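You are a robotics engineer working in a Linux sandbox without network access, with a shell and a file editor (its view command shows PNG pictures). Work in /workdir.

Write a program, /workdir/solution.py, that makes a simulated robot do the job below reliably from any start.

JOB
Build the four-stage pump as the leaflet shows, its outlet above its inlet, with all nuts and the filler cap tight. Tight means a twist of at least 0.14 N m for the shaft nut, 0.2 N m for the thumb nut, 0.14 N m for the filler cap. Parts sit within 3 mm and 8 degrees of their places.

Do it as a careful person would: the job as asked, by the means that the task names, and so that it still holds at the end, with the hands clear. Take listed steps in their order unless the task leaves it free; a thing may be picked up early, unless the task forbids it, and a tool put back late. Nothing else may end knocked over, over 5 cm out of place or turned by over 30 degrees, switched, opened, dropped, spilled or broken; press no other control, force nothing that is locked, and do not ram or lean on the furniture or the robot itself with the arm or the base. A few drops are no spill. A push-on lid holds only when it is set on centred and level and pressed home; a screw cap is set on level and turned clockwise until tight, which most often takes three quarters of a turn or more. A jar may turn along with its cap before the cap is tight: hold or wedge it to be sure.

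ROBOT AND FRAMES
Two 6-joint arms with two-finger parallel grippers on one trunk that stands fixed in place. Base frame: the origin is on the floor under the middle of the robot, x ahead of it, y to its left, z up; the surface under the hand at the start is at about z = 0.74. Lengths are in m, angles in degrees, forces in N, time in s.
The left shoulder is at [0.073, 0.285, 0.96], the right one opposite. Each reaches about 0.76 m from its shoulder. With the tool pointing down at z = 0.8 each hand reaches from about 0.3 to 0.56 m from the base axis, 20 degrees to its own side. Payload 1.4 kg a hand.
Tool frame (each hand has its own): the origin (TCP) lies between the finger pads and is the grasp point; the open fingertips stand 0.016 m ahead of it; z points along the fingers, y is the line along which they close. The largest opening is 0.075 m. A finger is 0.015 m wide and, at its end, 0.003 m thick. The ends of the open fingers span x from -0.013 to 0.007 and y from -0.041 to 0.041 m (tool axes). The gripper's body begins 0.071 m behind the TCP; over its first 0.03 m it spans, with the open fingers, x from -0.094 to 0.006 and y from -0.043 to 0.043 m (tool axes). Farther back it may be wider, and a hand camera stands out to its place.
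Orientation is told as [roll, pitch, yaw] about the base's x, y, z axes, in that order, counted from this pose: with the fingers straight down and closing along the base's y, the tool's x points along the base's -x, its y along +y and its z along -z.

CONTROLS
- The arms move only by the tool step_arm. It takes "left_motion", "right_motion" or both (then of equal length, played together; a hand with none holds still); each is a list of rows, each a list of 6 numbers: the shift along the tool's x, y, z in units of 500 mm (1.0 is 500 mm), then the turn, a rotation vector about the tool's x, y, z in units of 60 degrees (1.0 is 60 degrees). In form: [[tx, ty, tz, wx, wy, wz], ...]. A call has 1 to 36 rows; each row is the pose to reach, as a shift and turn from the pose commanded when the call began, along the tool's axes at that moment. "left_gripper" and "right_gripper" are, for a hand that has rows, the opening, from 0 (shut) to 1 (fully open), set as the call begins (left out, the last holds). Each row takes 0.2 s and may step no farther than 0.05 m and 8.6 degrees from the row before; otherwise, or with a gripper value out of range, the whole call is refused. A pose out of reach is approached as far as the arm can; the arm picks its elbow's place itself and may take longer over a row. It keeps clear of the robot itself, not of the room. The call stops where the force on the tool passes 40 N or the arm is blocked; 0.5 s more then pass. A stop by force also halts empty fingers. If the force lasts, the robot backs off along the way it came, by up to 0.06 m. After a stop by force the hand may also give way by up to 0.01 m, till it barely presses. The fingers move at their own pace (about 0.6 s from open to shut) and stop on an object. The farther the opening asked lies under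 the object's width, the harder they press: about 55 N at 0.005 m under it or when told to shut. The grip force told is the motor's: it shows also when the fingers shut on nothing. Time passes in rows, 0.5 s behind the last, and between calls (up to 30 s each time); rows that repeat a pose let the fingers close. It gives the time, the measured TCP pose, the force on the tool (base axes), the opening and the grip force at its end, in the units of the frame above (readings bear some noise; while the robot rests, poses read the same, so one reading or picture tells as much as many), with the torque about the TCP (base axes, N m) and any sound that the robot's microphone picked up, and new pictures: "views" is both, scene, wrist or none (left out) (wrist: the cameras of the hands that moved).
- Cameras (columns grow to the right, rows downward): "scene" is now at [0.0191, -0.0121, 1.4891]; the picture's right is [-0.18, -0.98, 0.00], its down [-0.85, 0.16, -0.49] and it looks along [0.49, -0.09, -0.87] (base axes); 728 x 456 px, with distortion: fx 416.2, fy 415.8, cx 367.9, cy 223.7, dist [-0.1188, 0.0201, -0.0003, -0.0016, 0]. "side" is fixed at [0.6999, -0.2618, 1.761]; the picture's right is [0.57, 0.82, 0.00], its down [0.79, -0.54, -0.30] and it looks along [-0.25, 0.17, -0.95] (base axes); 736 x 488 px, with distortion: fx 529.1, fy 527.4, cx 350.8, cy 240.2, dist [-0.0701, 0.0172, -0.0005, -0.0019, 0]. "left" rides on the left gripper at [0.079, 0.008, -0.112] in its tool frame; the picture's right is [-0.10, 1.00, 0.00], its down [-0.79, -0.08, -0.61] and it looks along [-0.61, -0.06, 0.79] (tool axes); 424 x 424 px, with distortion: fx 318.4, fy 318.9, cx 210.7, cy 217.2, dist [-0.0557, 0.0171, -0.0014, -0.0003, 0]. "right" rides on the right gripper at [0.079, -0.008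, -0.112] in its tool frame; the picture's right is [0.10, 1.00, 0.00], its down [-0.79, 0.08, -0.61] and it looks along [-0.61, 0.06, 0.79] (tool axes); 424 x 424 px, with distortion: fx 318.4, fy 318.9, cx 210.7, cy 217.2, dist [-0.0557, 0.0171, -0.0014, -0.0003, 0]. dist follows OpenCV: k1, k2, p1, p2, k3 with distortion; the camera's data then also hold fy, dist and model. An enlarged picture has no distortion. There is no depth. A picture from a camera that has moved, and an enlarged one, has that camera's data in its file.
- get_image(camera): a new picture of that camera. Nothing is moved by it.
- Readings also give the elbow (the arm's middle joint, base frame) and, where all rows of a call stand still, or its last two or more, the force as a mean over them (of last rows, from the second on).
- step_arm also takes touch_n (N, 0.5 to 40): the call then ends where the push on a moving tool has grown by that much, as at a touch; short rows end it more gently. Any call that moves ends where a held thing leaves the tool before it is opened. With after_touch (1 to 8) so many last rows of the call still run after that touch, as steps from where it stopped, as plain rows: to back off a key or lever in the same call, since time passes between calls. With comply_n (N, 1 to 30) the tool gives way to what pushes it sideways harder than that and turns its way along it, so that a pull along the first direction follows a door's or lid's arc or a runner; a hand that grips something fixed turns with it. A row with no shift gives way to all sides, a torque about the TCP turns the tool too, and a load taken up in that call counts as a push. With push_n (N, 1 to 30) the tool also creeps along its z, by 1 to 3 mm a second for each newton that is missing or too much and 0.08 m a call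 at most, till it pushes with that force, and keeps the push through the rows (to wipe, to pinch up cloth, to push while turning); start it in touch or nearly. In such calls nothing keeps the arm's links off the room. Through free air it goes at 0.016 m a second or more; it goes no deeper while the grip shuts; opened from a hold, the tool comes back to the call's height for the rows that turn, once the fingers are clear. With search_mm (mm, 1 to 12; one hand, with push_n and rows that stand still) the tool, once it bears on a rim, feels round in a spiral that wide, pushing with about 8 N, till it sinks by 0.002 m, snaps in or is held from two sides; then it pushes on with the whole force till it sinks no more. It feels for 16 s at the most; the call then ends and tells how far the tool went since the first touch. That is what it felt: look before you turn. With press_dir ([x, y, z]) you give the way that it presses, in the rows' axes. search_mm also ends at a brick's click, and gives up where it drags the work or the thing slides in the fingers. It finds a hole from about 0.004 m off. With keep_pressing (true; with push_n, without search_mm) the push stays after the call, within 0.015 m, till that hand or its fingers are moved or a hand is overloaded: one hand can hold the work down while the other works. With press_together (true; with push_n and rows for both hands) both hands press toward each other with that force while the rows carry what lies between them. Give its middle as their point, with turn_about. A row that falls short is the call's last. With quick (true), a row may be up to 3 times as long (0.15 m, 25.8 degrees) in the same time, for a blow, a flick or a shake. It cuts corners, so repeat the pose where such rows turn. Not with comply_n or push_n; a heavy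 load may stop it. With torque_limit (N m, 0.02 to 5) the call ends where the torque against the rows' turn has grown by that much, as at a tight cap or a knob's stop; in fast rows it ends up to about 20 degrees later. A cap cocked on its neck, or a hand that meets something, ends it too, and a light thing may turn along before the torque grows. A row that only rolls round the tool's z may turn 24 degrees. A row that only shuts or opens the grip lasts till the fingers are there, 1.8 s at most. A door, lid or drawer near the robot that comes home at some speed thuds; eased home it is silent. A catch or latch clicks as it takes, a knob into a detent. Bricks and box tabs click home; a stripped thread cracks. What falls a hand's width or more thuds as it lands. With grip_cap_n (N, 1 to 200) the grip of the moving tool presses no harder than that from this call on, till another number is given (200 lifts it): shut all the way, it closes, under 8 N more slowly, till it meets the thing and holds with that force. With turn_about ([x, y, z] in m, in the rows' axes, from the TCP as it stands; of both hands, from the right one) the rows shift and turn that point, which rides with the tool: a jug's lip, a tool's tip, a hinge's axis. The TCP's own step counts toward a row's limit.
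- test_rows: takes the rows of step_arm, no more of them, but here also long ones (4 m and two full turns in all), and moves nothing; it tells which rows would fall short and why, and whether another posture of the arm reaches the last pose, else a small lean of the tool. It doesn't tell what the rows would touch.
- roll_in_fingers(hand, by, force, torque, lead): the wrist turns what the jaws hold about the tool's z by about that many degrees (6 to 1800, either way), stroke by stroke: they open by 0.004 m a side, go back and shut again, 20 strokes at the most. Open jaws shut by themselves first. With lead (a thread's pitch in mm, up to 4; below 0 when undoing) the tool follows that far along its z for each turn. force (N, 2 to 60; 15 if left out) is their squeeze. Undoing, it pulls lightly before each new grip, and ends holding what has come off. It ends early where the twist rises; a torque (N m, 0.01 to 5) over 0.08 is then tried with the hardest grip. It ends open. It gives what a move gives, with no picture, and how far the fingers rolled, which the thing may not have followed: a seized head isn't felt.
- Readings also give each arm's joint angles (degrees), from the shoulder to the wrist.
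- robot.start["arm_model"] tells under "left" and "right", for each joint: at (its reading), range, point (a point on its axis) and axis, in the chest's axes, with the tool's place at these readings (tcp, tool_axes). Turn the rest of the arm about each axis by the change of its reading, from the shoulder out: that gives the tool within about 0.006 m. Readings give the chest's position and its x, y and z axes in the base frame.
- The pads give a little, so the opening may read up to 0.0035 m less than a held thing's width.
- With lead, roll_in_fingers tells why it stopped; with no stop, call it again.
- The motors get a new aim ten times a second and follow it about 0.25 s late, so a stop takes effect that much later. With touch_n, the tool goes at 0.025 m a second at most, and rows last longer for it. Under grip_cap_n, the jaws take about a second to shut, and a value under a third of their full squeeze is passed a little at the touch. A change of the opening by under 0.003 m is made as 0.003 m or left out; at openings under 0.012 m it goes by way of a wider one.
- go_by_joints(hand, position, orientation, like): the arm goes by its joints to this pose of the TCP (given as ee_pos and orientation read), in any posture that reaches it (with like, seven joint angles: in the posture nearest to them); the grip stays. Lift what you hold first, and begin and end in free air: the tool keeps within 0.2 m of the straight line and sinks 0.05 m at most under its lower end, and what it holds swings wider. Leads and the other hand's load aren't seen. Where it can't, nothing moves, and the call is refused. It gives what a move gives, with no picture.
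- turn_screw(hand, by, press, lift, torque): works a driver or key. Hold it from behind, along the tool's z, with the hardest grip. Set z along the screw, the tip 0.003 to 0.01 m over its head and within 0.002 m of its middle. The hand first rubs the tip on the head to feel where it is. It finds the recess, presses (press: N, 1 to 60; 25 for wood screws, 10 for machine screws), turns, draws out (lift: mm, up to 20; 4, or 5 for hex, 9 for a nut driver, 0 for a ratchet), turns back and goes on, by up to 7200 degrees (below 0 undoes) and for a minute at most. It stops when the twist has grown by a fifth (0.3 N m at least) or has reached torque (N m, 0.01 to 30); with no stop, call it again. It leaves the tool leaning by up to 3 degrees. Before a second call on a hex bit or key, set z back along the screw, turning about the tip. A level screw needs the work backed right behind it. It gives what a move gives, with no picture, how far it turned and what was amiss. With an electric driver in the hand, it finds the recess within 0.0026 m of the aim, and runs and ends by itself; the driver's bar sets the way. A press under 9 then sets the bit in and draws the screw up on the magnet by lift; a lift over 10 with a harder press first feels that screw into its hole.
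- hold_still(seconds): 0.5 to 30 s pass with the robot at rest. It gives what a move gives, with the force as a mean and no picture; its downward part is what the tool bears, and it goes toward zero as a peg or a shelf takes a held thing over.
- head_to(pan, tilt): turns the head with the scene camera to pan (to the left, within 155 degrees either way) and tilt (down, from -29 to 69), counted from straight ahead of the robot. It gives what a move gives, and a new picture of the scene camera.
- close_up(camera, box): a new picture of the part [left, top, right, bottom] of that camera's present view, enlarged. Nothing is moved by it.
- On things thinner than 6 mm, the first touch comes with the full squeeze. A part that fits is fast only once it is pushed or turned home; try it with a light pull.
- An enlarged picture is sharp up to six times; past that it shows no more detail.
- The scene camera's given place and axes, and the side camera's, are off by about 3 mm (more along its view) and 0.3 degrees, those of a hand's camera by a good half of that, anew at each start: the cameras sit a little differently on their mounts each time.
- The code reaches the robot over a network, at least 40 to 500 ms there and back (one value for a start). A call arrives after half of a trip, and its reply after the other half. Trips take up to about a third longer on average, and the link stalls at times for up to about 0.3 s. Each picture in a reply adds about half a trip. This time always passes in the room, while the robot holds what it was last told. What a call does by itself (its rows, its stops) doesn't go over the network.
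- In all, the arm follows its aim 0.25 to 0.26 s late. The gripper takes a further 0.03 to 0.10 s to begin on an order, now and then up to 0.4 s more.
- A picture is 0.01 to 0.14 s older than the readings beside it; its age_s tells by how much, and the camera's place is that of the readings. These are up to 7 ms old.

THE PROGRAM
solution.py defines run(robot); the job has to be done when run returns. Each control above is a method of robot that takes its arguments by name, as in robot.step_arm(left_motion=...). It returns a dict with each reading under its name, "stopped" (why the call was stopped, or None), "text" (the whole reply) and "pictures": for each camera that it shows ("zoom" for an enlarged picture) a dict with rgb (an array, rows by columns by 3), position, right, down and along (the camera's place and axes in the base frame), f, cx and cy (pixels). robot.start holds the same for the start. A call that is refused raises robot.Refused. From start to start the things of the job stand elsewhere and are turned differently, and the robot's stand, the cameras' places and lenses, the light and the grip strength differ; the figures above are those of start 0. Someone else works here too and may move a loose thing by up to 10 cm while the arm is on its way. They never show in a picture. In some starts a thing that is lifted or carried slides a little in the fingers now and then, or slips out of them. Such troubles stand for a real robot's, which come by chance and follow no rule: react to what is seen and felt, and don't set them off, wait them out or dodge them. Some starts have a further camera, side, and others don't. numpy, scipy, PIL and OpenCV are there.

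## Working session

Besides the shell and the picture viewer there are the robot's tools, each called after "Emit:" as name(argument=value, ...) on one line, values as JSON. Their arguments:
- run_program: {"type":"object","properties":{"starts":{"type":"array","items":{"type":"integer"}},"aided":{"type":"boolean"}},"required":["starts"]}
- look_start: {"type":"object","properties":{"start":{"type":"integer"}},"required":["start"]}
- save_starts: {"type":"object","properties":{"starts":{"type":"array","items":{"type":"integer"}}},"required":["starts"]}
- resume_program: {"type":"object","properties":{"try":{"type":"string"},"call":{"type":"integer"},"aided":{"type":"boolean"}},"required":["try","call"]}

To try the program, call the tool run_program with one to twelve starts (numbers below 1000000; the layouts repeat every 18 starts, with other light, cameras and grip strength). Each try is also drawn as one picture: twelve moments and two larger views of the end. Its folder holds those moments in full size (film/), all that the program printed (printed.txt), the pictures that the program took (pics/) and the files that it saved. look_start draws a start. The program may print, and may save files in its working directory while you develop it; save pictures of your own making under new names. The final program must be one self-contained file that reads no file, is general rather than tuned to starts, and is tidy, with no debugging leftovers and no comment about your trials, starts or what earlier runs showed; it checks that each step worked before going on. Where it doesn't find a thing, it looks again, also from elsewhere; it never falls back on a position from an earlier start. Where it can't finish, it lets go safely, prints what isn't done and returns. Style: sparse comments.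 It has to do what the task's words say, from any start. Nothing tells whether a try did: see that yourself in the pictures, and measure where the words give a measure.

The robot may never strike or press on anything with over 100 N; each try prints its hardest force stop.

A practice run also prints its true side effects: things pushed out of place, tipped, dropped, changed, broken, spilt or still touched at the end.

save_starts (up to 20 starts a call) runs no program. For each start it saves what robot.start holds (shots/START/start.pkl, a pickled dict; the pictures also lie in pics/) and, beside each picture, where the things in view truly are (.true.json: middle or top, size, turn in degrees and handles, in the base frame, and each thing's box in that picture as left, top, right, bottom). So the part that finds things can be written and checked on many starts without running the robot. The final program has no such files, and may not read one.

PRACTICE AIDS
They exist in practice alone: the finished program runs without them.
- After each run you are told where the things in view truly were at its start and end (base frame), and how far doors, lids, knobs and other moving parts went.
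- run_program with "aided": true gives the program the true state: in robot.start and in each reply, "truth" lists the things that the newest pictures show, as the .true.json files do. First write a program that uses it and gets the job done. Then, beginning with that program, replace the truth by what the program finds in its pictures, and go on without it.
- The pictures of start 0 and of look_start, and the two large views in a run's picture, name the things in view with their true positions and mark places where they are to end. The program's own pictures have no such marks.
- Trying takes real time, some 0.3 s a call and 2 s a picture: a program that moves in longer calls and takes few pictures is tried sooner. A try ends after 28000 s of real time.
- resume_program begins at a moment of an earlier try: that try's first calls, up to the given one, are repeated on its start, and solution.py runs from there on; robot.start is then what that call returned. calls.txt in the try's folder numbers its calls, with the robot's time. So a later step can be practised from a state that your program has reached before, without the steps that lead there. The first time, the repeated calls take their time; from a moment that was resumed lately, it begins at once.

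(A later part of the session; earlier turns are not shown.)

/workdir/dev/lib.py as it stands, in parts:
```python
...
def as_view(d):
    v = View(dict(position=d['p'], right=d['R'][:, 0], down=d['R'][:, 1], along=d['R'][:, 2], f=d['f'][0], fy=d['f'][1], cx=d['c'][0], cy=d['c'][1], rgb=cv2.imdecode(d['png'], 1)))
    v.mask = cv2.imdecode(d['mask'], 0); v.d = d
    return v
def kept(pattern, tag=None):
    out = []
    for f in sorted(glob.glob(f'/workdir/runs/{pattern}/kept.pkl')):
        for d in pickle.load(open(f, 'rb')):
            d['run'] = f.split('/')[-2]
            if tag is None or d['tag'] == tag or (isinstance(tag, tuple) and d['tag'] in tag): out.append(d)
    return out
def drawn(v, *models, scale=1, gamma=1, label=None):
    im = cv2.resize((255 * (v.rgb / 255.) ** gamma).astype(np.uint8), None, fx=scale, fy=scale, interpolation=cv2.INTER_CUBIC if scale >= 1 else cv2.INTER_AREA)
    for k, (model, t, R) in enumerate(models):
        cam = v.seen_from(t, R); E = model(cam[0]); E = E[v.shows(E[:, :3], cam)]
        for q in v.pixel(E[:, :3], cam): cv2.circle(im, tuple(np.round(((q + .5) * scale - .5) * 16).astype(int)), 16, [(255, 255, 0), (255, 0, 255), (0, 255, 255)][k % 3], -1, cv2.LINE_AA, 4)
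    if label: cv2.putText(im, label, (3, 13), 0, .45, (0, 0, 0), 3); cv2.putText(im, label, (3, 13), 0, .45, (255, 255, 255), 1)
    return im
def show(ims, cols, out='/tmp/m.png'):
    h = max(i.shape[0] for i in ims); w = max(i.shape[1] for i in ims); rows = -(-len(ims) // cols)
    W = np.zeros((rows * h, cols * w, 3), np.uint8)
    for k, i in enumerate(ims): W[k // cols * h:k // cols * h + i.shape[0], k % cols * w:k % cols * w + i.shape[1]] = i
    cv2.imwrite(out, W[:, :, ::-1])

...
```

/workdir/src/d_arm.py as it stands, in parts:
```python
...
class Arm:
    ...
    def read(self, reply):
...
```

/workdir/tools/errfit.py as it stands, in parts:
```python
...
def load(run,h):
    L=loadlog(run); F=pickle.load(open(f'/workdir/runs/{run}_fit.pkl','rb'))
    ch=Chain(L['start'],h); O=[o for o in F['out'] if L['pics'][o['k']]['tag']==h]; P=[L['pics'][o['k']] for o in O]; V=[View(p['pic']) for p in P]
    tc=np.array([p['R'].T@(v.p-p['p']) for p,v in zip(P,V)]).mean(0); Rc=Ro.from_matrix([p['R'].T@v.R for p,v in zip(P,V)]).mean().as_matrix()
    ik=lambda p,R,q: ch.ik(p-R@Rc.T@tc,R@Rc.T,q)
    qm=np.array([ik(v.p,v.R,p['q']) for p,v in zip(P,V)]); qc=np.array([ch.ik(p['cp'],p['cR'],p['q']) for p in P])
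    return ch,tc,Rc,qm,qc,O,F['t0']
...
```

```bash
cd /workdir; for s in 117 125; do echo == $s; grep -E " pump |CHECKPOINT|GAUGE|TROUBLE|strokes" runs/028_start$s/log.txt | awk '/CHECKPOINT 11 /{f=1} f' | cut -c1-110 | awk '{ if ($3=="pump") print $1,$3,$4,$5,$6,$7,$8,$9,$10,$11,$12; else print $1,$3,$4,$5,$6,$7 }' | tr '\n' ';' | cut -c1-7000; echo; done
```

```text
== 117
574 CHECKPOINT 11 574  ;592 pump 0.67 [ 2.88 -1.96 0.83] [-0.06 0.22 0.05] ;598 pump 0.66 [ 2.85 -1.86 1.07] [-0.03 0.21 0.06] ;603 pump 0.65 [ 2.22 -1.09 0.23] [0.03 0.06 0.11] ;604 strokes left 27.5 10.272115766028378 -59.72788423397162;607 pump 0.53 [-0.17 -1.66 0.84] [ 0.09 -0.02 -0.04] ;609 pump 0.68 [ 0.14 -0.74 0.91] [ 0.02 0.05 -0.03];611 pump 0.67 [0.42 0.16 0.88] [0.06 0.11 0.12]  ;613 pump 0.65 [ 0.4 -0.09 0.85] [0.06 0.11 0.09] ;647 pump 0.68 [0.52 0.49 0.77] [0.07 0.16 0.05]  ;681 pump 0.65 [0.19 0.82 2.05] [ 0.08 0.19 -0.02] ;715 pump 0.64 [0.41 1.3 1.5 ] [-0.02 0.13 -0.06] ;754 pump 0.63 [1.19 1.98 0.65] [-0.06 -0. -0.11]  ;758 pump 0.61 [-0.28 -0.72 0.49] [-0. -0.03 -0.09]  ;787 GAUGE shaft nut open [-0.02;787 strokes left 27.5 10.272115766028378 -59.72788423397162;789 pump 0.53 [0.03 0.34 0.02] [-0.16 0.01 -0.06]  ;791 pump 0.60 [ 0.36 -0.28 0.71] [-0. 0.06 -0.16] ;793 pump 0.59 [-0.28 1.12 0.82] [ 0.09 0.17 -0.11] ;795 pump 0.60 [0.8 2.55 1.11] [-0.01 0.15 -0.1 ] ;803 CHECKPOINT 12 803  ;819 TROUBLE the fingers do not;819 CHECKPOINT t12.0 819  ;846 pump 0.63 [0.51 0.81 2.16] [ 0.09 0.04 -0.02] ;854 pump 0.67 [0.73 0.6 2.02] [ 0.04 0.01 -0.03] ;862 pump 0.66 [0.96 1.94 2.44] [ 0.02 0.08 -0.01] ;884 pump 0.62 [1.09 1.82 0.38] [-0.07 0.09 0.16]  ;885 CHECKPOINT 13 885  ;903 pump 0.55 [-2.18 -2.21 1.63] [ 0.19 0. -0.09] ;908 pump 0.51 [-2.24 -2.34 1.91] [ 0.21 -0. -0.09] ;916 pump 0.55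 [-2.18 -2. 1.84] [ 0.15 0.01 -0.1 ];931 pump 0.46 [ 0.41 -0.07 0.9 ] [-0.03 0.04 0.01];932 CHECKPOINT 14 932  ;951 pump 0.67 [1.76 2.25 0.81] [-0.13 -0.06 0.18]  ;959 pump 0.69 [0.93 0.51 0.55] [-0.01 -0.06 0.14]  ;967 pump 0.67 [1.65 1.61 0.48] [-0.02 -0.03 0.18]  ;979 pump 0.64 [1.71 1.26 0.62] [-0.17 -0.09 0.19]  ;980 CHECKPOINT 15 980  ;999 pump 0.63 [ 2.85 -1.88 0.46] [0. 0.3 0.01] ;1007 pump 0.64 [ 2.72 -1.98 0.37] [0. 0.3 0.02] ;1014 pump 0.63 [ 2.27 -1.12 0.72] [0.02 0.25 0.06] ;1034 pump 0.65 [1.14 0.43 0.79] [0. 0.2 0.05]  ;1041 pump 0.63 [ 2.44 -1.4 0.79] [ 0.01 0.29 -0.01];1049 pump 0.64 [ 3.09 -1.79 0.44] [0.02 0.29 0.04] ;1074 pump 0.67 [ 2.56 -1.24 -0.1 ] [-0.04 0.24 0.1;1075 CHECKPOINT 16 1075  ;1093 pump 0.64 [2.27 1.62 0.68] [-0.2 -0.01 0.25]  ;1101 pump 0.60 [1.87 1.07 0.92] [-0.14 -0.01 0.14]  ;1109 pump 0.61 [2.64 2.11 0.63] [-0.13 0.05 0.23]  ;1120 pump 0.68 [ 0.93 -0.45 0.75] [-0.09 -0.03 0.13] ;1121 strokes left 50.0 45.27211576602838 -89.72788423397162;1123 pump 0.46 [-0.69 0.15 1.96] [-0.19 -0.11 0.19]  ;1125 pump 0.64 [ 0.97 -0.59 1.37] [-0.16 -0.02 0.19] ;1127 pump 0.60 [0.5 1.52 1.93] [-0.19 0.09 0.1 ] ;1129 pump 0.52 [1.74 3.69 2.58] [-0.18 0.37 0.18]  ;1147 pump 0.54 [0.6 2.35 1.28] [-0.11 0.18 0.08]  ;1165 pump 0.56 [0.65 1.6 1.8 ] [-0.06 0.26 0.05] ;1183 pump 0.57 [0.9 1.6 2.3] [-0.09 0.35 0.04]  ;1189 pump 0.57 [1.12 1.75 1.82] [-0.05 0.45 0.04]  ;1195 pump 0.54 [1.13 2.3 2.53] [-0.17 0.39 0.04]  ;1198 pump 0.68 [1.88 1.82 1.02] [-0.18 -0.02 0.08]  ;1199 CHECKPOINT 17 1199  ;1216 pump 0.63 [ 3.49 -1.64 0.54] [0.06 0.32 0.01] ;1224 pump 0.62 [ 3.19 -0.93 0.81] [ 0.06 0.32 -0.01];1232 pump 0.63 [ 3.22 -1.05 1.01] [ 0.05 0.29 -0.03];1244 pump 0.66 [ 3.1 -1.12 0.07] [ 0.08 0.24 -0.04];1245 strokes right 57.5 90.27211576602838 -29.727884233971622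;1247 pump 0.55 [ 3.8 -0.61 1.74] [ 0.28 0.22 -0.04];1249 pump 0.59 [ 2.91 -1.12 0.23] [-0.05 0.22 -0.09] ;1251 pump 0.54 [1.84 0.83 1.72] [ 0.25 -0.1 -0.13] ;1253 pump 0.59 [2.29 0.25 1.38] [ 0.19 -0.05 -0.11] ;1275 pump 0.58 [1.4 0.93 1.25] [ 0.09 -0.11 -0.13] ;1297 pump 0.60 [1.9 0.14 1.24] [ 0.12 -0.04 -0.15] ;1319 pump 0.55 [ 2.08 -0.31 1.13] [ 0.2 -0.08 -0.16];1342 pump 0.63 [ 1.93 -0.68 0.61] [ 0.23 0.18 -0.08];1343 strokes left 42.5 40.27211576602838 -84.72788423397162;1346 pump 0.63 [-1.51 -2.47 1.74] [0.04 0.09 0.08]  ;1348 pump 0.63 [ 0.84 -1.51 1.68] [ 0.16 0.14 -0.09];1350 pump 0.63 [1.11 1.74 1.39] [0.07 0.27 0.02]  ;1352 pump 0.60 [2.16 3.19 1.78] [0.13 0.56 0.08]  ;1364 strokes left 55.0 25.272115766028378 -89.72788423397162;1366 pump 0.55 [-2.29 -1.2 1.79] [ 0.03 -0.16 -0.07] ;1368 pump 0.59 [-0.23 -1.63 1.99] [-0.15 -0.06 -0.02]  ;1370 pump 0.57 [0.23 0.53 2.08] [-0.07 0.12 0.03]  ;1372 pump 0.62 [0.38 1.15 2.82] [-0.17 0.18 0.1 ] ;1384 pump 0.64 [ 0.15 -1.37 1.06] [ 0.11 0.26 -0.21];1413 GAUGE thumb nut open [-0.02;1413 strokes left 50.0 45.27211576602838 -89.72788423397162;1415 pump 0.61 [-1.46 -0.56 1.67] [-0.14 -0.08 0.08]  ;1417 pump 0.64 [ 0.28 -0.8 1.2 ] [ 0. 0.1;1419 pump 0.63 [1.04 1.65 1.48] [-0.09 0.21 0.03]  ;1421 pump 0.59 [2.13 4.26 1.82] [-0.18 0.44 0.01]  ;1429 CHECKPOINT 18 1429  ;1449 pump 0.60 [ 3.37 -1.44 0.85] [ 0.22 0.11 -0.1;1457 pump 0.59 [ 3.47 -1.49 0.97] [ 0.18 0.11 -0.09];1463 pump 0.63 [1.9 0.93 1.38] [ 0.3 -0.02 0.02] ;1473 pump 0.58 [ 3.1 -0.87 0.99] [ 0.24 0.03 -0.17];1474 strokes right 52.5 85.27211576602838 -14.727884233971622;1476 pump 0.57 [2.16 0.35 1.61] [0.36 0.06 0.01]  ;1478 pump 0.54 [ 2.56 -0.66 1.25] [ 0.13 -0.01 -0.15];1480 pump 0.59 [1.78 0.23 0.69] [ 0.15 -0.01 -0.03] ;1482 pump 0.60 [ 1.76 -0.02 1.4 ] [ 0.14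 -0.01;1508 pump 0.59 [1.58 0.33 1.33] [-0. -0.03 -0.07]  ;1535 pump 0.52 [ 1.29 0.63 -0.25] [ 0.11 -0.04 -0.12];1539 pump 0.51 [ 0.01 -0.84 1.53] [ 0.08 0.08 -0.11];1569 GAUGE cap open [-0.04 -0.;1569 strokes left 52.5 35.27211576602838 -89.72788423397162;1571 pump 0.57 [-1.25 0.77 2.22] [-0.34 -0.06 -0.01]  ;1573 pump 0.53 [-0.04 -0.72 1.76] [-0.02 0.07 -0.05]  ;1575 pump 0.54 [0.99 1.99 1.82] [ 0.03 0.16 -0.07] ;1577 pump 0.54 [1.54 3.76 2.33] [-0.1 0.35 0.01]  ;

== 125
637 CHECKPOINT 11 637  ;655 pump 0.70 [ 1.32 -1.49 1.32] [0.13 0.12 0.08] ;660 pump 0.68 [-0.19 0. 1.57] [0.15 0.03 0.1 ] ;668 pump 0.67 [-0.97 1.12 1.61] [ 0.18 -0. 0.15] ;673 pump 0.66 [ 0.42 -0.64 1.25] [0.16 0.07 0.13] ;674 strokes left 42.5 30.220424780729736 -29.779575219270264;677 pump 0.61 [-0.89 -4.48 2.19] [-0.04 0.1 -0.09]  ;679 pump 0.45 [-1.62 -3.62 2.77] [-0.33 -0.89 -0.08]  ;681 pump 0.47 [-2.06 1.38 -1.31] [0.07 0. 0.08]  ;683 pump 0.49 [0.46 1.73 3.34] [-0.21 0.13 0.07]  ;721 pump 0.49 [-0.2 0.87 1.88] [-0.16 -0.06 0.13]  ;759 pump 0.48 [-0.19 0.84 3.26] [-0.18 0.04 0.11]  ;797 pump 0.50 [0.27 0.6 2.35] [-0.16 -0.02 0.13]  ;835 pump 0.49 [0.29 0.58 2.25] [-0.13 -0.01 0.1 ] ;846 pump 0.54 [ 0.33 -0.18 1.24] [-0.02 0.06 0.02] ;850 pump 0.49 [1.26 1.44 1.2 ] [-0.09 0.04 0.09] ;884 GAUGE shaft nut open [-0.03;884 strokes left 42.5 30.220424780729736 -29.779575219270264;886 pump 0.55 [0.98 0.09 1.7 ] [-0.14 0.06 0.02] ;888 pump 0.47 [0.47 0.07 1.58] [-0.07 0.02 0.07]  ;890 pump 0.51 [0.8 0.62 2.12] [-0.17 -0.02 0.14]  ;892 pump 0.50 [0.54 0.86 2.56] [-0.18 0.07 0.11]  ;900 CHECKPOINT 12 900  ;951 pump 0.51 [1.06 2.37 1.78] [-0.08 0.05 0.08]  ;957 pump 0.52 [1.03 1.72 3.1 ] [-0.07 0.02 0.06] ;961 pump 0.49 [1.11 1.74 2.28] [-0.09 0.01 0.06]  ;971 pump 0.65 [0.83 1.52 1.12] [-0.04 0.11 0.09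]  ;972 CHECKPOINT 13 972  ;994 pump 0.49 [ 1.64 -0.99 3.45] [-0.08 -0.07 -0.1 ];998 pump 0.52 [1.86 0.79 2.81] [-0.11 -0.11 -0.08]  ;1006 pump 0.47 [2.19 0.16 3.67] [-0.09 -0.11 -0.1 ] ;1022 pump 0.47 [-0.15 -0.35 1.3 ] [ 0.04 0.02 -0.04];1023 CHECKPOINT 14 1023  ;1047 pump 0.65 [1.78 2.58 1. ] [-0.2 0.03 0.09] ;1055 pump 0.64 [1.24 0.53 1.45] [-0.15 -0.06 -0.01]  ;1070 pump 0.64 [1.54 2.21 0.76] [-0.18 0.02 0.02]  ;1071 CHECKPOINT 15 1071  ;1097 pump 0.61 [0.74 2.44 2.38] [-0.19 -0.05 0.09]  ;1102 pump 0.61 [-0.04 1.09 2.64] [-0.22 -0.08 0.06]  ;1109 pump 0.62 [-0.13 -0.24 2.43] [-0.19 -0.12 0.04]  ;1126 pump 0.70 [1.07 1.6 1.61] [-0.18 -0.07 0.09]  ;1127 CHECKPOINT 16 1127  ;1149 pump 0.65 [2.17 1.7 1.36] [-0.14 0.03 0.07]  ;1157 pump 0.63 [1.78 1.28 1.51] [-0.12 -0. 0.05]  ;1160 pump 0.64 [1.43 0.06 1.84] [-0.12 -0.02 0. ] ;1167 pump 0.71 [ 0.37 -0.24 0.91] [-0. -0.04 0.02] ;1168 strokes left 55.0 45.22042478072973 -74.77957521927027;1170 pump 0.57 [-0.82 -0.83 2.75] [-0.05 -0.02 0.08]  ;1172 pump 0.62 [ 1.21 -0.44 2.29] [-0.13 -0.09 0.09] ;1174 pump 0.63 [-0.43 2.41 0.79] [-0.17 0.13 0.1 ] ;1176 pump 0.56 [1.08 4.12 3.03] [-0.32 0.23 -0.02]  ;1198 pump 0.52 [0.92 2.15 2.61] [-0.26 0.27 0.01]  ;1220 pump 0.54 [1.19 2.25 2.85] [-0.21 0.32 0.05]  ;1242 pump 0.52 [1.3 2.65 2.94] [-0.22 0.4 0.05]  ;1248 pump 0.53 [1.12 2.38 2.79] [-0.26 0.39 0.02]  ;1251 pump 0.67 [1.98 2.41 1.48] [-0.15 0.06 -0.12]  ;1252 CHECKPOINT 17 1252  ;1273 pump 0.66 [1.91 2.52 2.74] [-0.13 -0.01 0.06]  ;1281 pump 0.63 [1.66 1.84 2.67] [-0.17 -0.02 0.05]  ;1288 pump 0.67 [0.93 0.08 2.97] [-0.16 -0.11 0.02]  ;1296 pump 0.71 [ 1.01 -0.45 1.66] [-0.12 -0.07 0. ];1297 strokes left 55.0 25.220424780729733 -74.77957521927027;1299 pump 0.55 [ 0.66 -0.58 3.66] [-0.03 -0.1 0.05] ;1301 pump 0.58 [ 0.97 -1.03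 2.74] [-0.1 -0.15 -0.03] ;1303 pump 0.60 [1.12 1.28 3.09] [-0.29 0.11 0.06]  ;1305 pump 0.57 [1.16 3.11 3.21] [-0.37 0.18 -0.02]  ;1327 pump 0.57 [0.82 1.12 3.02] [-0.29 0.15 0.06]  ;1349 pump 0.57 [0.76 1.18 2.99] [-0.35 0.14 0.04]  ;1371 pump 0.58 [0.59 0.72 2.77] [-0.3 0.13 0.07]  ;1393 pump 0.59 [0.54 0.8 2.69] [-0.38 0.04 0.01]  ;1408 pump 0.69 [1.98 0.46 1.39] [-0.08 -0.04 0.01]  ;1409 strokes left 55.0 45.22042478072973 -74.77957521927027;1411 pump 0.53 [-0.17 -0.84 2.91] [ 0.08 -0.18 0.17] ;1413 pump 0.58 [ 1.24 -1.52 2.44] [ 0.05 -0.04 -0.07];1415 pump 0.56 [1.59 1.78 2.9 ] [-0.17 0.14 0.07] ;1417 pump 0.48 [1.08 4.25 3.14] [-0.19 0.17 0.07]  ;1429 strokes left 55.0 25.220424780729733 -74.77957521927027;1431 pump 0.60 [-0.96 -1.49 3.12] [ 0.27 -0. -0. ];1433 pump 0.56 [ 0.94 -1.79 2.76] [-0.04 -0.1 -0.07] ;1435 pump 0.58 [0.75 0.93 3.03] [-0.21 0.09 0.06]  ;1437 pump 0.59 [0.77 1.21 3.13] [-0.33 -0.01 -0.03]  ;1449 pump 0.66 [ 0.38 -1.91 1.98] [-0.02 0.09 -0.05] ;1479 GAUGE thumb nut open [-0.02;1479 strokes left 55.0 45.22042478072973 -74.77957521927027;1481 pump 0.54 [-0.77 -0.23 2.64] [-0.02 -0.24 0.24]  ;1483 pump 0.55 [ 0.75 -1.1 2.02] [-0.17 -0.14 -0. ];1485 pump 0.57 [-0.22 1.89 3.28] [-0.26 0.01 0.11]  ;1487 pump 0.49 [0.47 4.02 3.09] [-0.24 0.19 0.25]  ;1495 CHECKPOINT 18 1495  ;1516 pump 0.57 [1.27 0.61 2.26] [-0.11 0.05 -0.03]  ;1524 pump 0.57 [1.31 0.12 2.63] [-0.11 0.02 -0.05]  ;1532 pump 0.58 [1.73 1.44 2.56] [-0.14 0.07 -0.02]  ;1548 pump 0.58 [ 0.79 -0.52 1.87] [-0.04 0.09 -0.09] ;1549 strokes left 52.5 35.22042478072973 -74.77957521927027;1551 pump 0.54 [-0.07 0.22 3.15] [ 0.09 -0.17 -0.01] ;1553 pump 0.54 [ 0.74 -0.86 2.46] [-0.08 0. -0.1 ];1555 pump 0.55 [1.76 1.14 3.3 ] [-0.11 0.24 -0.02] ;1557 pump 0.54 [1.66 3.24 3.11] [-0.12 0.34 0.03]  ;1579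 pump 0.55 [1.1 1.48 2.91] [-0.09 0.26 0.06]  ;1606 pump 0.52 [1.34 0.11 2.11] [-0.05 0.01 -0.07]  ;1610 pump 0.53 [ 0.35 -1.44 2.51] [ 0. 0.08 -0.03];1646 GAUGE cap open [ 0.02;1646 strokes left 52.5 35.22042478072973 -74.77957521927027;1648 pump 0.57 [-0.09 -0.31 3.12] [ 0.03 -0.17 0.07] ;1650 pump 0.50 [ 0.36 -1.2 2.62] [-0.09 0.05 -0.09] ;1652 pump 0.53 [1.01 1.78 2.88] [-0.23 0.2 0. ] ;1654 pump 0.55 [2.06 3.67 2.97] [-0.2 0.43 0.13]  ;
```

```bash
cd /workdir; for s in 117 125; do echo == $s; tail -16 runs/028_start$s/log.txt | cut -c1-260; tail -8 runs/028_start$s/calls.txt | cut -c1-200; done
```

```text
== 117
1536  2440 go right spare 21.8 route [0] [46.78 51.17 46.78]
1537  2445 go left spare 2.0 route [1] [16.97 47.52 16.97]
1539  2449 pump 0.51 [ 0.01 -0.84  1.53] [ 0.08  0.08 -0.11]
1569  2489 GAUGE cap open [-0.04 -0.   -0.02 -0.07] shut [-0.02 -0.24 -0.26 -0.28 -0.28 -0.25 -0.3  -0.27 -0.28 -0.26 -0.26 -0.22 -0.21 -0.19 -0.17 -0.17 -0.12] yaw [ 0.1  0.3  0.4  1.1  1.6  2.5  3.6  4.   4.9  5.5  6.6  7.2  9.8 13.1 15.8 19.1 22.1]
1569  2489 strokes left 52.5 35.27211576602838 -89.72788423397162
1569  2489 go left spare 1.3 route [1] [ 7.79  7.79 17.64]
1571  2493 pump 0.57 [-1.25  0.77  2.22] [-0.34 -0.06 -0.01]
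1573  2496 pump 0.53 [-0.04 -0.72  1.76] [-0.02  0.07 -0.05]
1575  2499 pump 0.54 [0.99 1.99 1.82] [ 0.03  0.16 -0.07]
1577  2501 pump 0.54 [1.54 3.76 2.33] [-0.1   0.35  0.01]
1578  2501 on post cap 0.71 [  0.07  -0.07 181.22] [-0.06  0.05 -0.91]
1580  2505    >> step_arm stopped in row 6 (left hand): the torque grew by the amount asked; the commanded pose is now the measured one stopped in row 6 (left hand): the torque grew by the amount asked; the commanded pose is now the measured one
1580  2505 stroke z 181.2 to 10 False [-0.63  0.5   0.34] [-1.6  2.1  0.4] [-0.06 -0.1  -0.07] 0.0276
1584  2510    >> step_arm stopped in row 2 (left hand): the torque grew by the amount asked; the commanded pose is now the measured one stopped in row 2 (left hand): the torque grew by the amount asked; the commanded pose is now the measured one
1584  2510 stroke z 181.3 to 35 False [2.61 1.76 0.14] [-5.1  6.1 -3. ] [ 0.01 -0.11 -0.2 ] 0.0279
1586  2512 go left spare 0.5 route [0] [ 6.71  6.71 47.71]
1582 2507.7 s step_arm
1583 2509.4 s step_arm
1584 2510.3 s step_arm
1585 2511.1 s step_arm
1586 2512.1 s step_arm
1587 2515.6 s step_arm
1588 2516.4 s go_by_joints
1589 2517.3 s step_arm
== 125
1607  2761 go left spare 23.1 route [0] [48.14 55.98 48.14]
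1608  2766 go left spare 2.0 route [1] [17.39 48.77 17.39]
1610  2770 pump 0.53 [ 0.35 -1.44  2.51] [ 0.    0.08 -0.03]
1646  2828 GAUGE cap open [ 0.02 -0.02 -0.09 -0.08] shut [-0.03 -0.15 -0.23 -0.24 -0.29 -0.28 -0.26 -0.28 -0.29 -0.27 -0.27 -0.18 -0.23 -0.15 -0.14 -0.16 -0.1 ] yaw [-0.2 -0.1  0.5  0.9  1.8  2.1  2.9  4.   5.   5.4  6.3  6.9 10.3 13.  16.1 19.6 22.6]
1646  2828 strokes left 52.5 35.22042478072973 -74.77957521927027
1646  2828 go left spare 1.2 route [1] [ 7.04  7.35 17.39]
1648  2832 pump 0.57 [-0.09 -0.31  3.12] [ 0.03 -0.17  0.07]
1650  2835 pump 0.50 [ 0.36 -1.2   2.62] [-0.09  0.05 -0.09]
1652  2838 pump 0.53 [1.01 1.78 2.88] [-0.23  0.2   0.  ]
1654  2841 pump 0.55 [2.06 3.67 2.97] [-0.2   0.43  0.13]
1655  2841 on post cap 0.74 [  0.07   0.11 181.13] [-0.17  0.12 -0.67]
1657  2848    >> step_arm stopped in row 10 (left hand): the torque grew by the amount asked; the commanded pose is now the measured one stopped in row 10 (left hand): the torque grew by the amount asked; the commanded pose is now the measured one
1657  2848 stroke z 181.1 to -1 False [-0.69  1.17 -1.48] [-3.8  3.  -0.5] [-0.09 -0.16 -0.21] 0.0273
1661  2854    >> step_arm stopped in row 3 (left hand): the torque grew by the amount asked; the commanded pose is now the measured one stopped in row 3 (left hand): the torque grew by the amount asked; the commanded pose is now the measured one
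1661  2854 stroke z 181.3 to 29 False [1.25 2.   0.19] [-4.8  4.1 -2.3] [-0.02 -0.23 -0.14] 0.0273
1663  2856 go left spare 0.8 route [1] [ 5.82  5.82 48.14]
1659 2850.6 s step_arm
1660 2852.3 s step_arm
1661 2853.7 s step_arm
1662 2854.8 s step_arm
1663 2856.0 s step_arm
1664 2860.0 s step_arm
1665 2860.9 s go_by_joints
1666 2862.0 s step_arm
```

View /workdir/runs/028_start117/film.png

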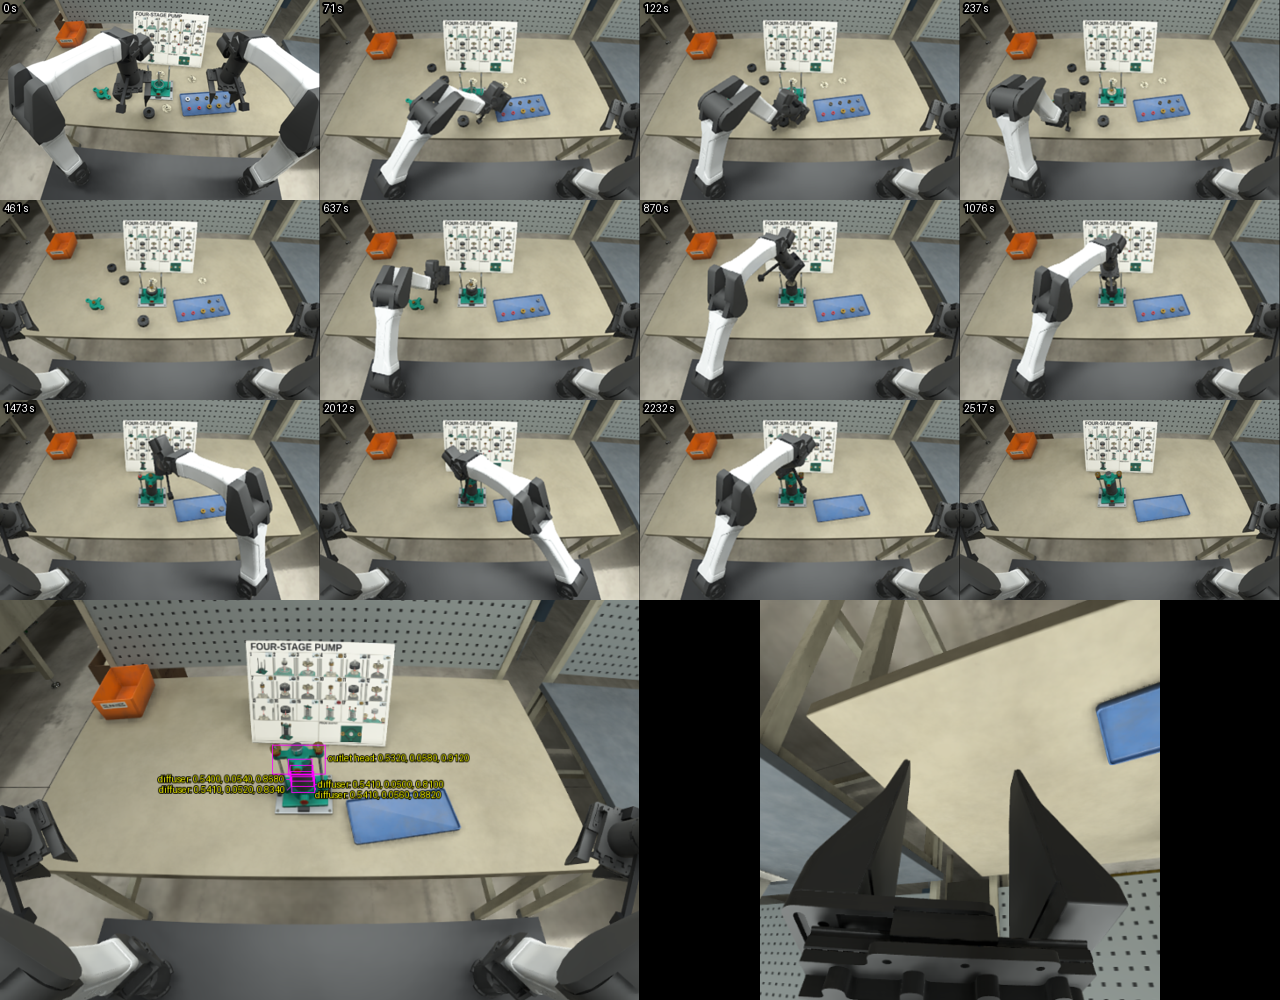

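```bash
cd /workdir; for s in 114 118; do echo == $s; n=$(grep -n -m1 "fingers missed" runs/028_start$s/log.txt | cut -d: -f1); sed -n "$((n-16)),$((n+16))p" runs/028_start$s/log.txt | cut -c1-170; done
python3 - <<'E'
import pickle
for s,(a,b) in {114:(1090,1125),118:(1100,1135)}.items():
    pass
E
```

```text
== 114
 546   835 pump 0.50 [ 1.1  -0.35 -0.03] [-0.16  0.22  0.04]
 547   838 lower 148.0 [-0.25 -0.03  5.06] [0.  1.4 3. ]
 548   839 pushed [ 0.46 -0.67  5.14] [-0.1 -0.7  3.2]
 550   847 wiggled [ 0.12 -0.4   4.44] [0.  1.2 4.5]
 550   847 first turn 30 z 152.4
 552   851 go right spare 1.4 route [0] [ 8.41  8.41 22.2 ]
 554   854 pump 0.58 [ 2.74 -1.81  0.12] [ 0.07  0.09 -0.04]
 555   854 on post shaft nut 0.64 [ -0.11  -0.02 149.52] [-0.    0.17  6.96]
 555   854 strokes left 20.0 64.87867516807412 -85.12132483192588
 555   854 go right spare 2.0 route [1] [21.09 21.09 40.24]
 556   859 go left spare 6.6 route [4] [31.61 46.59 33.59]
 558   864 pump 0.54 [ 1.35 -2.9   1.08] [ 0.02 -0.07 -0.11]
 560   868 pump 0.54 [ 0.86 -2.1   1.31] [0.13 0.05 0.08]
 562   872 pump 0.20 [ 0.2  -2.88 -3.89] [-0.04 -0.97 -0.48]
 564   874 pump 0.45 [ 2.37 -2.72  1.69] [0.32 0.75 0.15]
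 565   874 on post shaft nut 0.78 [ -0.53  -0.46 150.31] [0.5  0.66 6.53]
 566   876 TROUBLE the fingers missed the shaft nut
 566   876 CHECKPOINT t11.0 566
 567   878 go left spare 2.0 route [2] [11.51 11.51 47.67]
 571   883 identify [0.5  0.15] 7 None 0.42
 571   883 go right spare 14.0 route [0] [39.03 39.03 40.26]
 573   888 pump 0.58 [-0.61  0.44  0.93] [-0.05  0.03  0.06]
 574   888 on post shaft nut 0.62 [  0.18   0.21 148.9 ] [-0.16  0.26  4.21]
 574   888 go right spare 14.4 route [0] [39.42 39.42 40.26]
 576   891 pump 0.55 [-1.07  0.43  0.8 ] [-0.07  0.    0.07]
 577   891 on post shaft nut 0.61 [  0.09   0.09 149.72] [-0.17  0.08  4.77]
 577   891 strokes left 20.0 64.87867516807412 -85.12132483192588
 577   891 go right spare 14.1 route [0] [39.15 39.15 40.24]
 578   896 go left spare 2.0 route [6] [21.26 48.32 21.26]
 580   901 pump 0.59 [ 0.38 -2.63  0.34] [-0.05 -0.11  0.05]
 582   904 pump 0.52 [ 0.15 -1.34  1.21] [ 0.03 -0.05  0.07]
 584   908 pump 0.17 [ 6.51 -0.92  1.74] [-0.46 -0.17  0.2 ]
 586   911 pump 0.48 [ 3.15 -1.78  2.45] [0.23 0.69 0.13]
== 118
 854  1283 lined up 0.2
 855  1283 held thumb nut 0.67 [ 0.02 -0.03 -0.03] [ 0.05 -0.05  0.04]
 856  1283 pump 0.70 [0.88 2.24 0.6 ] [0.04 0.03 0.09]
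 857  1285 lower 194.2 [-0.53 -1.23  0.52] [1.1 0.4 1.6]
 858  1287 lower 186.7 [1.08 0.16 0.53] [ 0.1 -0.4  3.4]
 858  1287 first turn 90 z 187.2
 860  1292 go left spare 1.5 route [0] [12.9  12.9  64.36]
 862  1295 pump 0.71 [-0.3   0.48  0.67] [ 0.04 -0.06 -0.05]
 863  1295 on post thumb nut 0.73 [  0.63  49.93 188.12] [0.2  0.19 0.86]
 863  1295 strokes left 20.0 73.77850506007579 -76.22149493992421
 863  1295 go left spare 2.0 route [0] [22.09 64.27 22.09]
 865  1298 pump 0.64 [1.11 1.1  0.84] [-0.27 -0.26  0.06]
 867  1302 pump 0.70 [-0.09  0.33  0.72] [ 0.05 -0.03  0.01]
 869  1305 pump 0.65 [-0.47  1.05  1.31] [-0.1   0.13  0.04]
 871  1307 pump 0.66 [0.67 0.89 0.54] [-0.09  0.21  0.  ]
 872  1307 on post thumb nut 0.76 [  0.21  50.46 187.73] [-0.35  0.49  0.61]
 873  1308 TROUBLE the fingers missed the thumb nut
 873  1308 CHECKPOINT t16.0 873
 874  1309 go left spare 2.0 route [0] [ 9.72  9.72 39.89]
 878  1313 identify [0.49 0.19] 10 None 0.42
 879  1313 identify [0.66 0.19] 8 None 0.42
 879  1313 go left spare 15.0 route [0] [40.03 40.03 63.61]
 881  1318 pump 0.71 [-0.35  0.4   0.1 ] [ 0.04 -0.04 -0.03]
 882  1318 on post thumb nut 0.74 [  0.7   49.89 188.13] [ 0.18  0.3  -1.04]
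 882  1318 go left spare 38.6 route [0] [63.61 64.24 63.61]
 884  1320 pump 0.70 [0.06 1.35 0.3 ] [ 0.02 -0.04 -0.03]
 885  1320 on post thumb nut 0.73 [  0.63  49.89 188.  ] [ 0.15  0.26 -0.97]
 885  1320 strokes left 20.0 73.77850506007579 -76.22149493992421
 885  1320 go left spare 2.0 route [0] [19.76 62.9  19.76]
 887  1323 pump 0.64 [0.98 1.23 0.49] [-0.26 -0.24  0.05]
 889  1327 pump 0.69 [-0.09  0.42  0.33] [0.05 0.01 0.04]
 891  1330 pump 0.66 [-0.48  0.96  1.25] [-0.1   0.12  0.04]
 893  1332 pump 0.67 [0.93 1.11 0.85] [-0.14  0.21  0.04]
```

```bash
cd /workdir; cat src/g_survey.py
```

```text
# ---------------------------------------------------------------- surveying the table

TABLE = 0.74
CELL = 0.002


def largest(mask):
    """Cells (row, column) of the largest patch of a mask."""
    _, labels, stats, _ = cv2.connectedComponentsWithStats(mask.astype(np.uint8))
    return np.argwhere(labels == 1 + np.argmax(stats[1:, 4])) if len(stats) > 1 else np.zeros((0, 2), int)


def disc(radius):
    return cv2.getStructuringElement(cv2.MORPH_ELLIPSE, (2 * radius + 1,) * 2)


def morphed(mask, how, radius):
    return cv2.morphologyEx(mask.astype(np.uint8), how, disc(radius)) > 0


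def tint(rgb):
    """Brightness, redness and blueness, as logarithms."""
    r, g, b = np.moveaxis(np.log(rgb + 8.0), -1, 0)
    return np.stack([g, r - g, b - g], -1)


class HeadCamera:
    def __init__(self, robot):
        self.robot, self.lens = robot, None

    def turn(self, pan, tilt):
        self.lens = View(self.robot.head_to(pan=pan, tilt=tilt)["pictures"]["scene"])

    def look(self, points):
        return View(self.robot.close_up(camera="scene", box=self.lens.box_round(points))["pictures"]["zoom"])

    @staticmethod
    def uncertainty(_):
        return slack(0.3, 0.1)


class Chart:
    """A picture laid flat on the table, in colours relative to the table's."""

    ORIGIN = np.array([0.14, -0.58])
    SHAPE = (370, 580)

    def __init__(self, view):
        self.view = view
        self.points = self.place(np.stack(np.indices(self.SHAPE), -1))
        self.valid = view.shows(self.points)
        colours = tint(view.sample(self.points))
        self.table = np.median(colours[self.valid & (np.abs(self.points[..., 0] - 0.52) < 0.2)], axis=0)
        self.colours = colours - self.table
        self.light, self.red, self.blue = np.moveaxis(self.colours, -1, 0)
        self.green = self.valid & (self.red < -0.6)
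        self.bluish = self.valid & (self.blue - self.red > 0.38) & ~self.green
        self.plain = morphed(self.valid & (np.abs(self.light) < 0.35) & (np.abs(self.blue - self.red) < 0.07), cv2.MORPH_OPEN, 3)

    def place(self, cells):
        xy = self.ORIGIN + np.asarray(cells) * CELL
        return np.concatenate([xy, np.full(xy.shape[:-1] + (1,), TABLE)], -1)

    def hull(self, cells, grow=0):
        mask = np.zeros(self.SHAPE, np.uint8)
        if len(cells) > 2:
            cv2.fillConvexPoly(mask, cv2.convexHull(np.round(cells[:, ::-1]).astype(np.int32)), 1)
        return morphed(mask, cv2.MORPH_DILATE if grow > 0 else cv2.MORPH_ERODE, abs(grow))

    def shade(self, points, grow=1):
        """The cells that a convex thing hides."""
        return self.hull((self.view.on_level(self.view.pixel(points), TABLE)[:, :2] - self.ORIGIN) / CELL, grow)

    def footprint(self, block, grow):
        x, y, long, wide, yaw, _, top = block
        return self.shade([x, y, (TABLE + top) / 2] + box_points(0, [long, wide, (top - TABLE) / 2]) @ about(2, yaw * DEG).T, grow)

    def tabletop(self):
        labels = cv2.connectedComponents(self.plain.astype(np.uint8))[1]
        middle = self.plain & (np.abs(self.points[..., 0] - 0.55) < 0.1) & (np.abs(self.points[..., 1]) < 0.4)
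        return self.hull(np.argwhere(np.isin(labels, np.unique(labels[middle]))), -2)

    def tray(self):
        cells = largest(self.bluish)
        if len(cells) < 2000:
            return []
        top = TABLE + 0.012
        rim = self.view.on_level(self.view.pixel(self.place(cells)), top - 0.006)[:, :2]
        middle, sides, yaw = cv2.minAreaRect(rim.astype(np.float32))
        return [[*middle, *np.divide(sides, 2), yaw, 0, top]]

    def leaflet(self):
        """A wall along the foot of the leaflet's stand."""
        white = self.valid & (self.light > 0.03) & (self.blue - self.red > 0.08) & (self.points[..., 0] > 0.55)
        cells = largest(morphed(morphed(white, cv2.MORPH_OPEN, 1), cv2.MORPH_CLOSE, 2))
        if len(cells) < 1500:
            return []
        sheet = self.hull(cells)
        columns = np.flatnonzero(sheet.any(0))
        foot = self.place(np.c_[sheet.argmax(0)[columns], columns])
        inner = foot[len(foot) // 5:-len(foot) // 5]
        slope, offset = np.polyfit(inner[:, 1], inner[:, 0], 1)
        ends = foot[foot[:, 0] < slope * foot[:, 1] + offset + 0.01][[0, -1], 1]
        return [[slope * ends.mean() + offset + 0.15, ends.mean(), 0.15, np.ptp(ends) / 2 + 0.005, -np.arctan(slope) / DEG, 0, TABLE + 0.3]]

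    def things(self, seen, tray):
        """The cells where something covers the table or the tray."""
        weight = (self.plain & seen).astype(np.float32)[..., None]
        smooth = cv2.GaussianBlur(np.dstack([self.colours * weight, weight]), (0, 0), 12)
        odd = np.linalg.norm((self.colours - smooth[..., :3] / (smooth[..., 3:] + 1e-4)) * [1, 1.5, 1.5], axis=-1)
        covered = cv2.GaussianBlur(odd.clip(max=0.3), (0, 0), 1.5) > 0.045 + np.median(odd[self.plain])
        for block in tray:
            floor = self.footprint(block, -5)
            covered &= ~self.footprint(block, 2)
            if (floor & self.bluish).any():
                covered |= floor & (self.blue - self.red < 0.78 * np.median((self.blue - self.red)[floor & self.bluish]))
        return ndimage.binary_fill_holes(morphed(covered & seen, cv2.MORPH_CLOSE, 2))


def find_pump(camera):
    """The pump's base: the green thing that its edge model fits."""
    for pan, tilt in ((0, 56), (15, 54), (-15, 54), (0, 48)):
        camera.turn(pan, tilt)
        chart = Chart(camera.lens)
        green = morphed(chart.green, cv2.MORPH_CLOSE, 4)
        for _ in range(2):
            cells = largest(green)
            if len(cells) > 300:
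                green[tuple(cells.T)] = False
                t = chart.view.on_level(chart.view.pixel(chart.place(cells.mean(0))), TABLE + 0.022) - 0.022 * UP
                view = camera.look(box_points(t + 0.07 * UP, [0.07, 0.09, 0.1]))
                fit = search_model(view, base_edges, t, EYE, slack([8, 8, 0.1], [0.02, 0.02, 2]))
                log("pump", fit.t * 1e3, rotvec(fit.R) / DEG, fit.score)
                if fit.score > 0.4:
                    return Bench(fit.t, fit.R)
    raise Trouble("the pump's base is not in sight")


class Survey:
    """Brings the list of loose parts up to date from one camera's view."""

    def __init__(self, bench, camera, points=None):
        self.bench, self.camera = bench, camera
        self.chart = chart = Chart(camera.look(box_points([0.52, 0, TABLE], [0.36, 0.58, 0]) if points is None else points))
        if points is None:
            bench.tabletop, bench.tray = chart.tabletop(), chart.tray() or bench.tray
            bench.walls = bench.walls or chart.leaflet()
        self.seen = chart.valid & bench.tabletop
        for block in bench.walls:
            self.seen &= ~chart.footprint(block, 2)
        for solid in bench.outlines():
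            self.seen &= ~chart.shade(solid, 2)
        self.covered = chart.things(self.seen, bench.tray)
        bench.loose = [part for part in bench.loose if self.still_there(part)]
        for part in bench.loose:
            self.covered &= ~chart.shade(part.outline(), 3)
        for _ in range(30):
            depth = cv2.distanceTransform(self.covered.astype(np.uint8), cv2.DIST_L2, 5) * CELL
            cell = np.unravel_index(depth.argmax(), depth.shape)
            if depth[cell] < 0.0065:
                break
            self.identify(chart.place(cell), depth[cell])

    def still_there(self, part):
        top = part.t + part.size.radius * toward(np.arange(0, 360, 45)) + min(part.size.height, 0.024) * UP
        cells = self.chart.shade(top, 0)
        return (cells & self.seen).sum() < 0.4 * cells.sum() + 1 or self.covered[cells & self.seen].mean() > 0.5

    def identify(self, spot, radius):
        """Looks closely at a patch and lists the part whose edges and colour fit it best."""
        bench, chart = self.bench, self.chart
        view = self.camera.look(box_points(spot, [0.05, 0.05, 0.02]))
        for solid in bench.outlines():
            view.cover(solid)
        in_tray = bench.tray and gaps(spot + 0.005 * UP, 0, bench.tray) < 0
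        B = self.camera.uncertainty(spot)
        B = widened(B @ B.T, [3 + 150 * radius] * 2 + [0.3], [0.1, 0.1, 5])
        best, rating = None, 0.42
        for name, size in KINDS.items():
            if not 0.25 * size.radius < radius < 1.5 * size.radius + 0.008:
                continue
            t = chart.view.on_level(chart.view.pixel(spot), TABLE + size.height / 2) * [1, 1, 0] + (TABLE + 0.0035 * bool(in_tray)) * UP
            rim = 0.78 * size.radius * toward(np.arange(0, 360, 15)) + min(size.height, 0.028) * UP
            if name == "head" and not (chart.green & chart.shade(t + rim)).any():
                continue
            yaws = np.arange(0, size.period, 10) if size.period < 360 or name == "head" else [0]
            fit = max((fit_model(view, part_edges(name), t, about(2, yaw * DEG), B, 2) for yaw in yaws), key=lambda fit: fit.score)
            hue = (np.median(tint(view.sample(fit.t + rim[None]))[0], axis=0) - chart.table)[1:]
            score = fit.score - 0.3 * np.linalg.norm(hue - size.hue)
            if score > rating:
                best, rating = Part(name, fit.t, upright(fit.R) @ fit.R), score
        log("identify", spot[:2], "%.0f" % (radius * 1e3), best and best.name, "%.2f" % rating)
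        if best is None:
            keep("unknown", view, spot=spot)
        self.covered &= ~chart.shade(spot + (radius + 0.004) * toward(np.arange(0, 360, 30)))
        if best:
            self.covered &= ~chart.shade(best.outline(), 3)
            bench.loose = [part for part in bench.loose if np.linalg.norm(part.t - best.t) > best.size.radius] + [best]
```

```bash
cd /workdir; python3 - <<'E'
import pickle
for s,(a,b) in {114:(563,568),118:(870,875)}.items():
    for n,name,r,_ in pickle.load(open(f'runs/028_start{s}/raw.pkl','rb')):
        if a<=n<=b and name!='close_up': print(s,n,name,r.get('clock'),r.get('left_width'),r.get('left_gripper_force'),r.get('left_ee_pos'),r.get('left_ft_force'),r.get('stopped'))
E
grep -h "stroke z" runs/028_start11[03]/log.txt | awk '{print $NF}' | tr '\n' ' '
cat > /tmp/a.py <<'E'
exec(open('/workdir/dev/lib.py').read())
ims=[]
for run,calls in (('028_start114',(562,565)),('028_start118',(871,872))):
    for d in kept(run):
        if d['call'] in calls:
            v=as_view(d); ims.append(drawn(v,scale=1,gamma=.7,label=f"{run} {d['call']} {d['tag']}"))
show(ims,4)
E
python3 /tmp/a.py
```

```text
114 563 step_arm 874.4 0.0302 0.1 [0.5107, 0.019, 0.9223] [-1.8, 2.9, -0.6] None
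114 566 step_arm 876.5 0.0109 0.0 [0.5038, 0.0245, 0.9196] [3.5, -2.3, 1.6] None
114 567 step_arm 877.7 0.0227 0.1 [0.5078, 0.0225, 0.9212] [-2.1, 1.5, -2.6] None
114 568 step_arm 881.8 0.023 0.1 [0.2207, 0.4704, 0.9791] [1.7, 0.4, 1.0] None
118 870 step_arm 1306.8 0.0367 0.0 [0.4929, 0.1356, 0.9644] [-2.8, 0.9, 1.7] None
118 873 step_arm 1308.2 0.0177 0.2 [0.4876, 0.1374, 0.9637] [0.8, 0.8, 1.8] None
118 874 step_arm 1309.2 0.0297 0.1 [0.4905, 0.1369, 0.9641] [3.1, -0.9, 4.8] None
118 875 step_arm 1312.3 0.0297 0.0 [0.2194, 0.4703, 0.9804] [2.3, 0.2, 1.7] None
0.018 0.018 0.018 0.018 0.018 0.018 0.0177 0.018 0.0177 0.018 0.0177 0.018 0.0177 0.018 0.0177 0.018 0.0177 0.0177 0.0177 0.0177 0.0244 0.0246 0.0244 0.0246 0.0244 0.0246 0.0244 0.0249 0.0241 0.0249 0.0241 0.0249 0.0244 0.0249 0.0244 0.0241 0.0246 0.0246 0.0241 0.0244 0.0249 0.0241 0.0244 0.0249 0.0241 0.0244 0.0249 0.0244 0.0244 0.0249 0.0244 0.0244 0.0244 0.0241 0.0244 0.0241 0.0241 0.0241 0.0241 0.0278 0.0275 0.0273 0.0278 0.0275 0.0273 0.0278 0.0273 0.0278 0.0273 0.0273 0.0179 0.0178 0.0178 0.0178 0.0178 0.0178 0.0178 0.0178 0.0178 0.0178 0.0178 0.0178 0.0178 0.0178 0.0178 0.0179 0.0178 0.0179 0.0248 0.0248 0.0248 0.0247 0.0247 0.0244 0.0243 0.0242 0.0242 0.0242 0.0242 0.0242 0.0242 0.0244 0.0248 0.0246 0.0243 0.0247 0.0247 0.0242 0.0247 0.0247 0.0242 0.0247 0.0247 0.0242 0.0247 0.0246 0.0243 0.0242 0.0243 0.0242 0.0242 0.0242 0.0243 0.0242 0.0274 0.0272 0.0274 0.027 0.0272 0.0273 0.0274 0.0272 0.0274 0.0272 
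```

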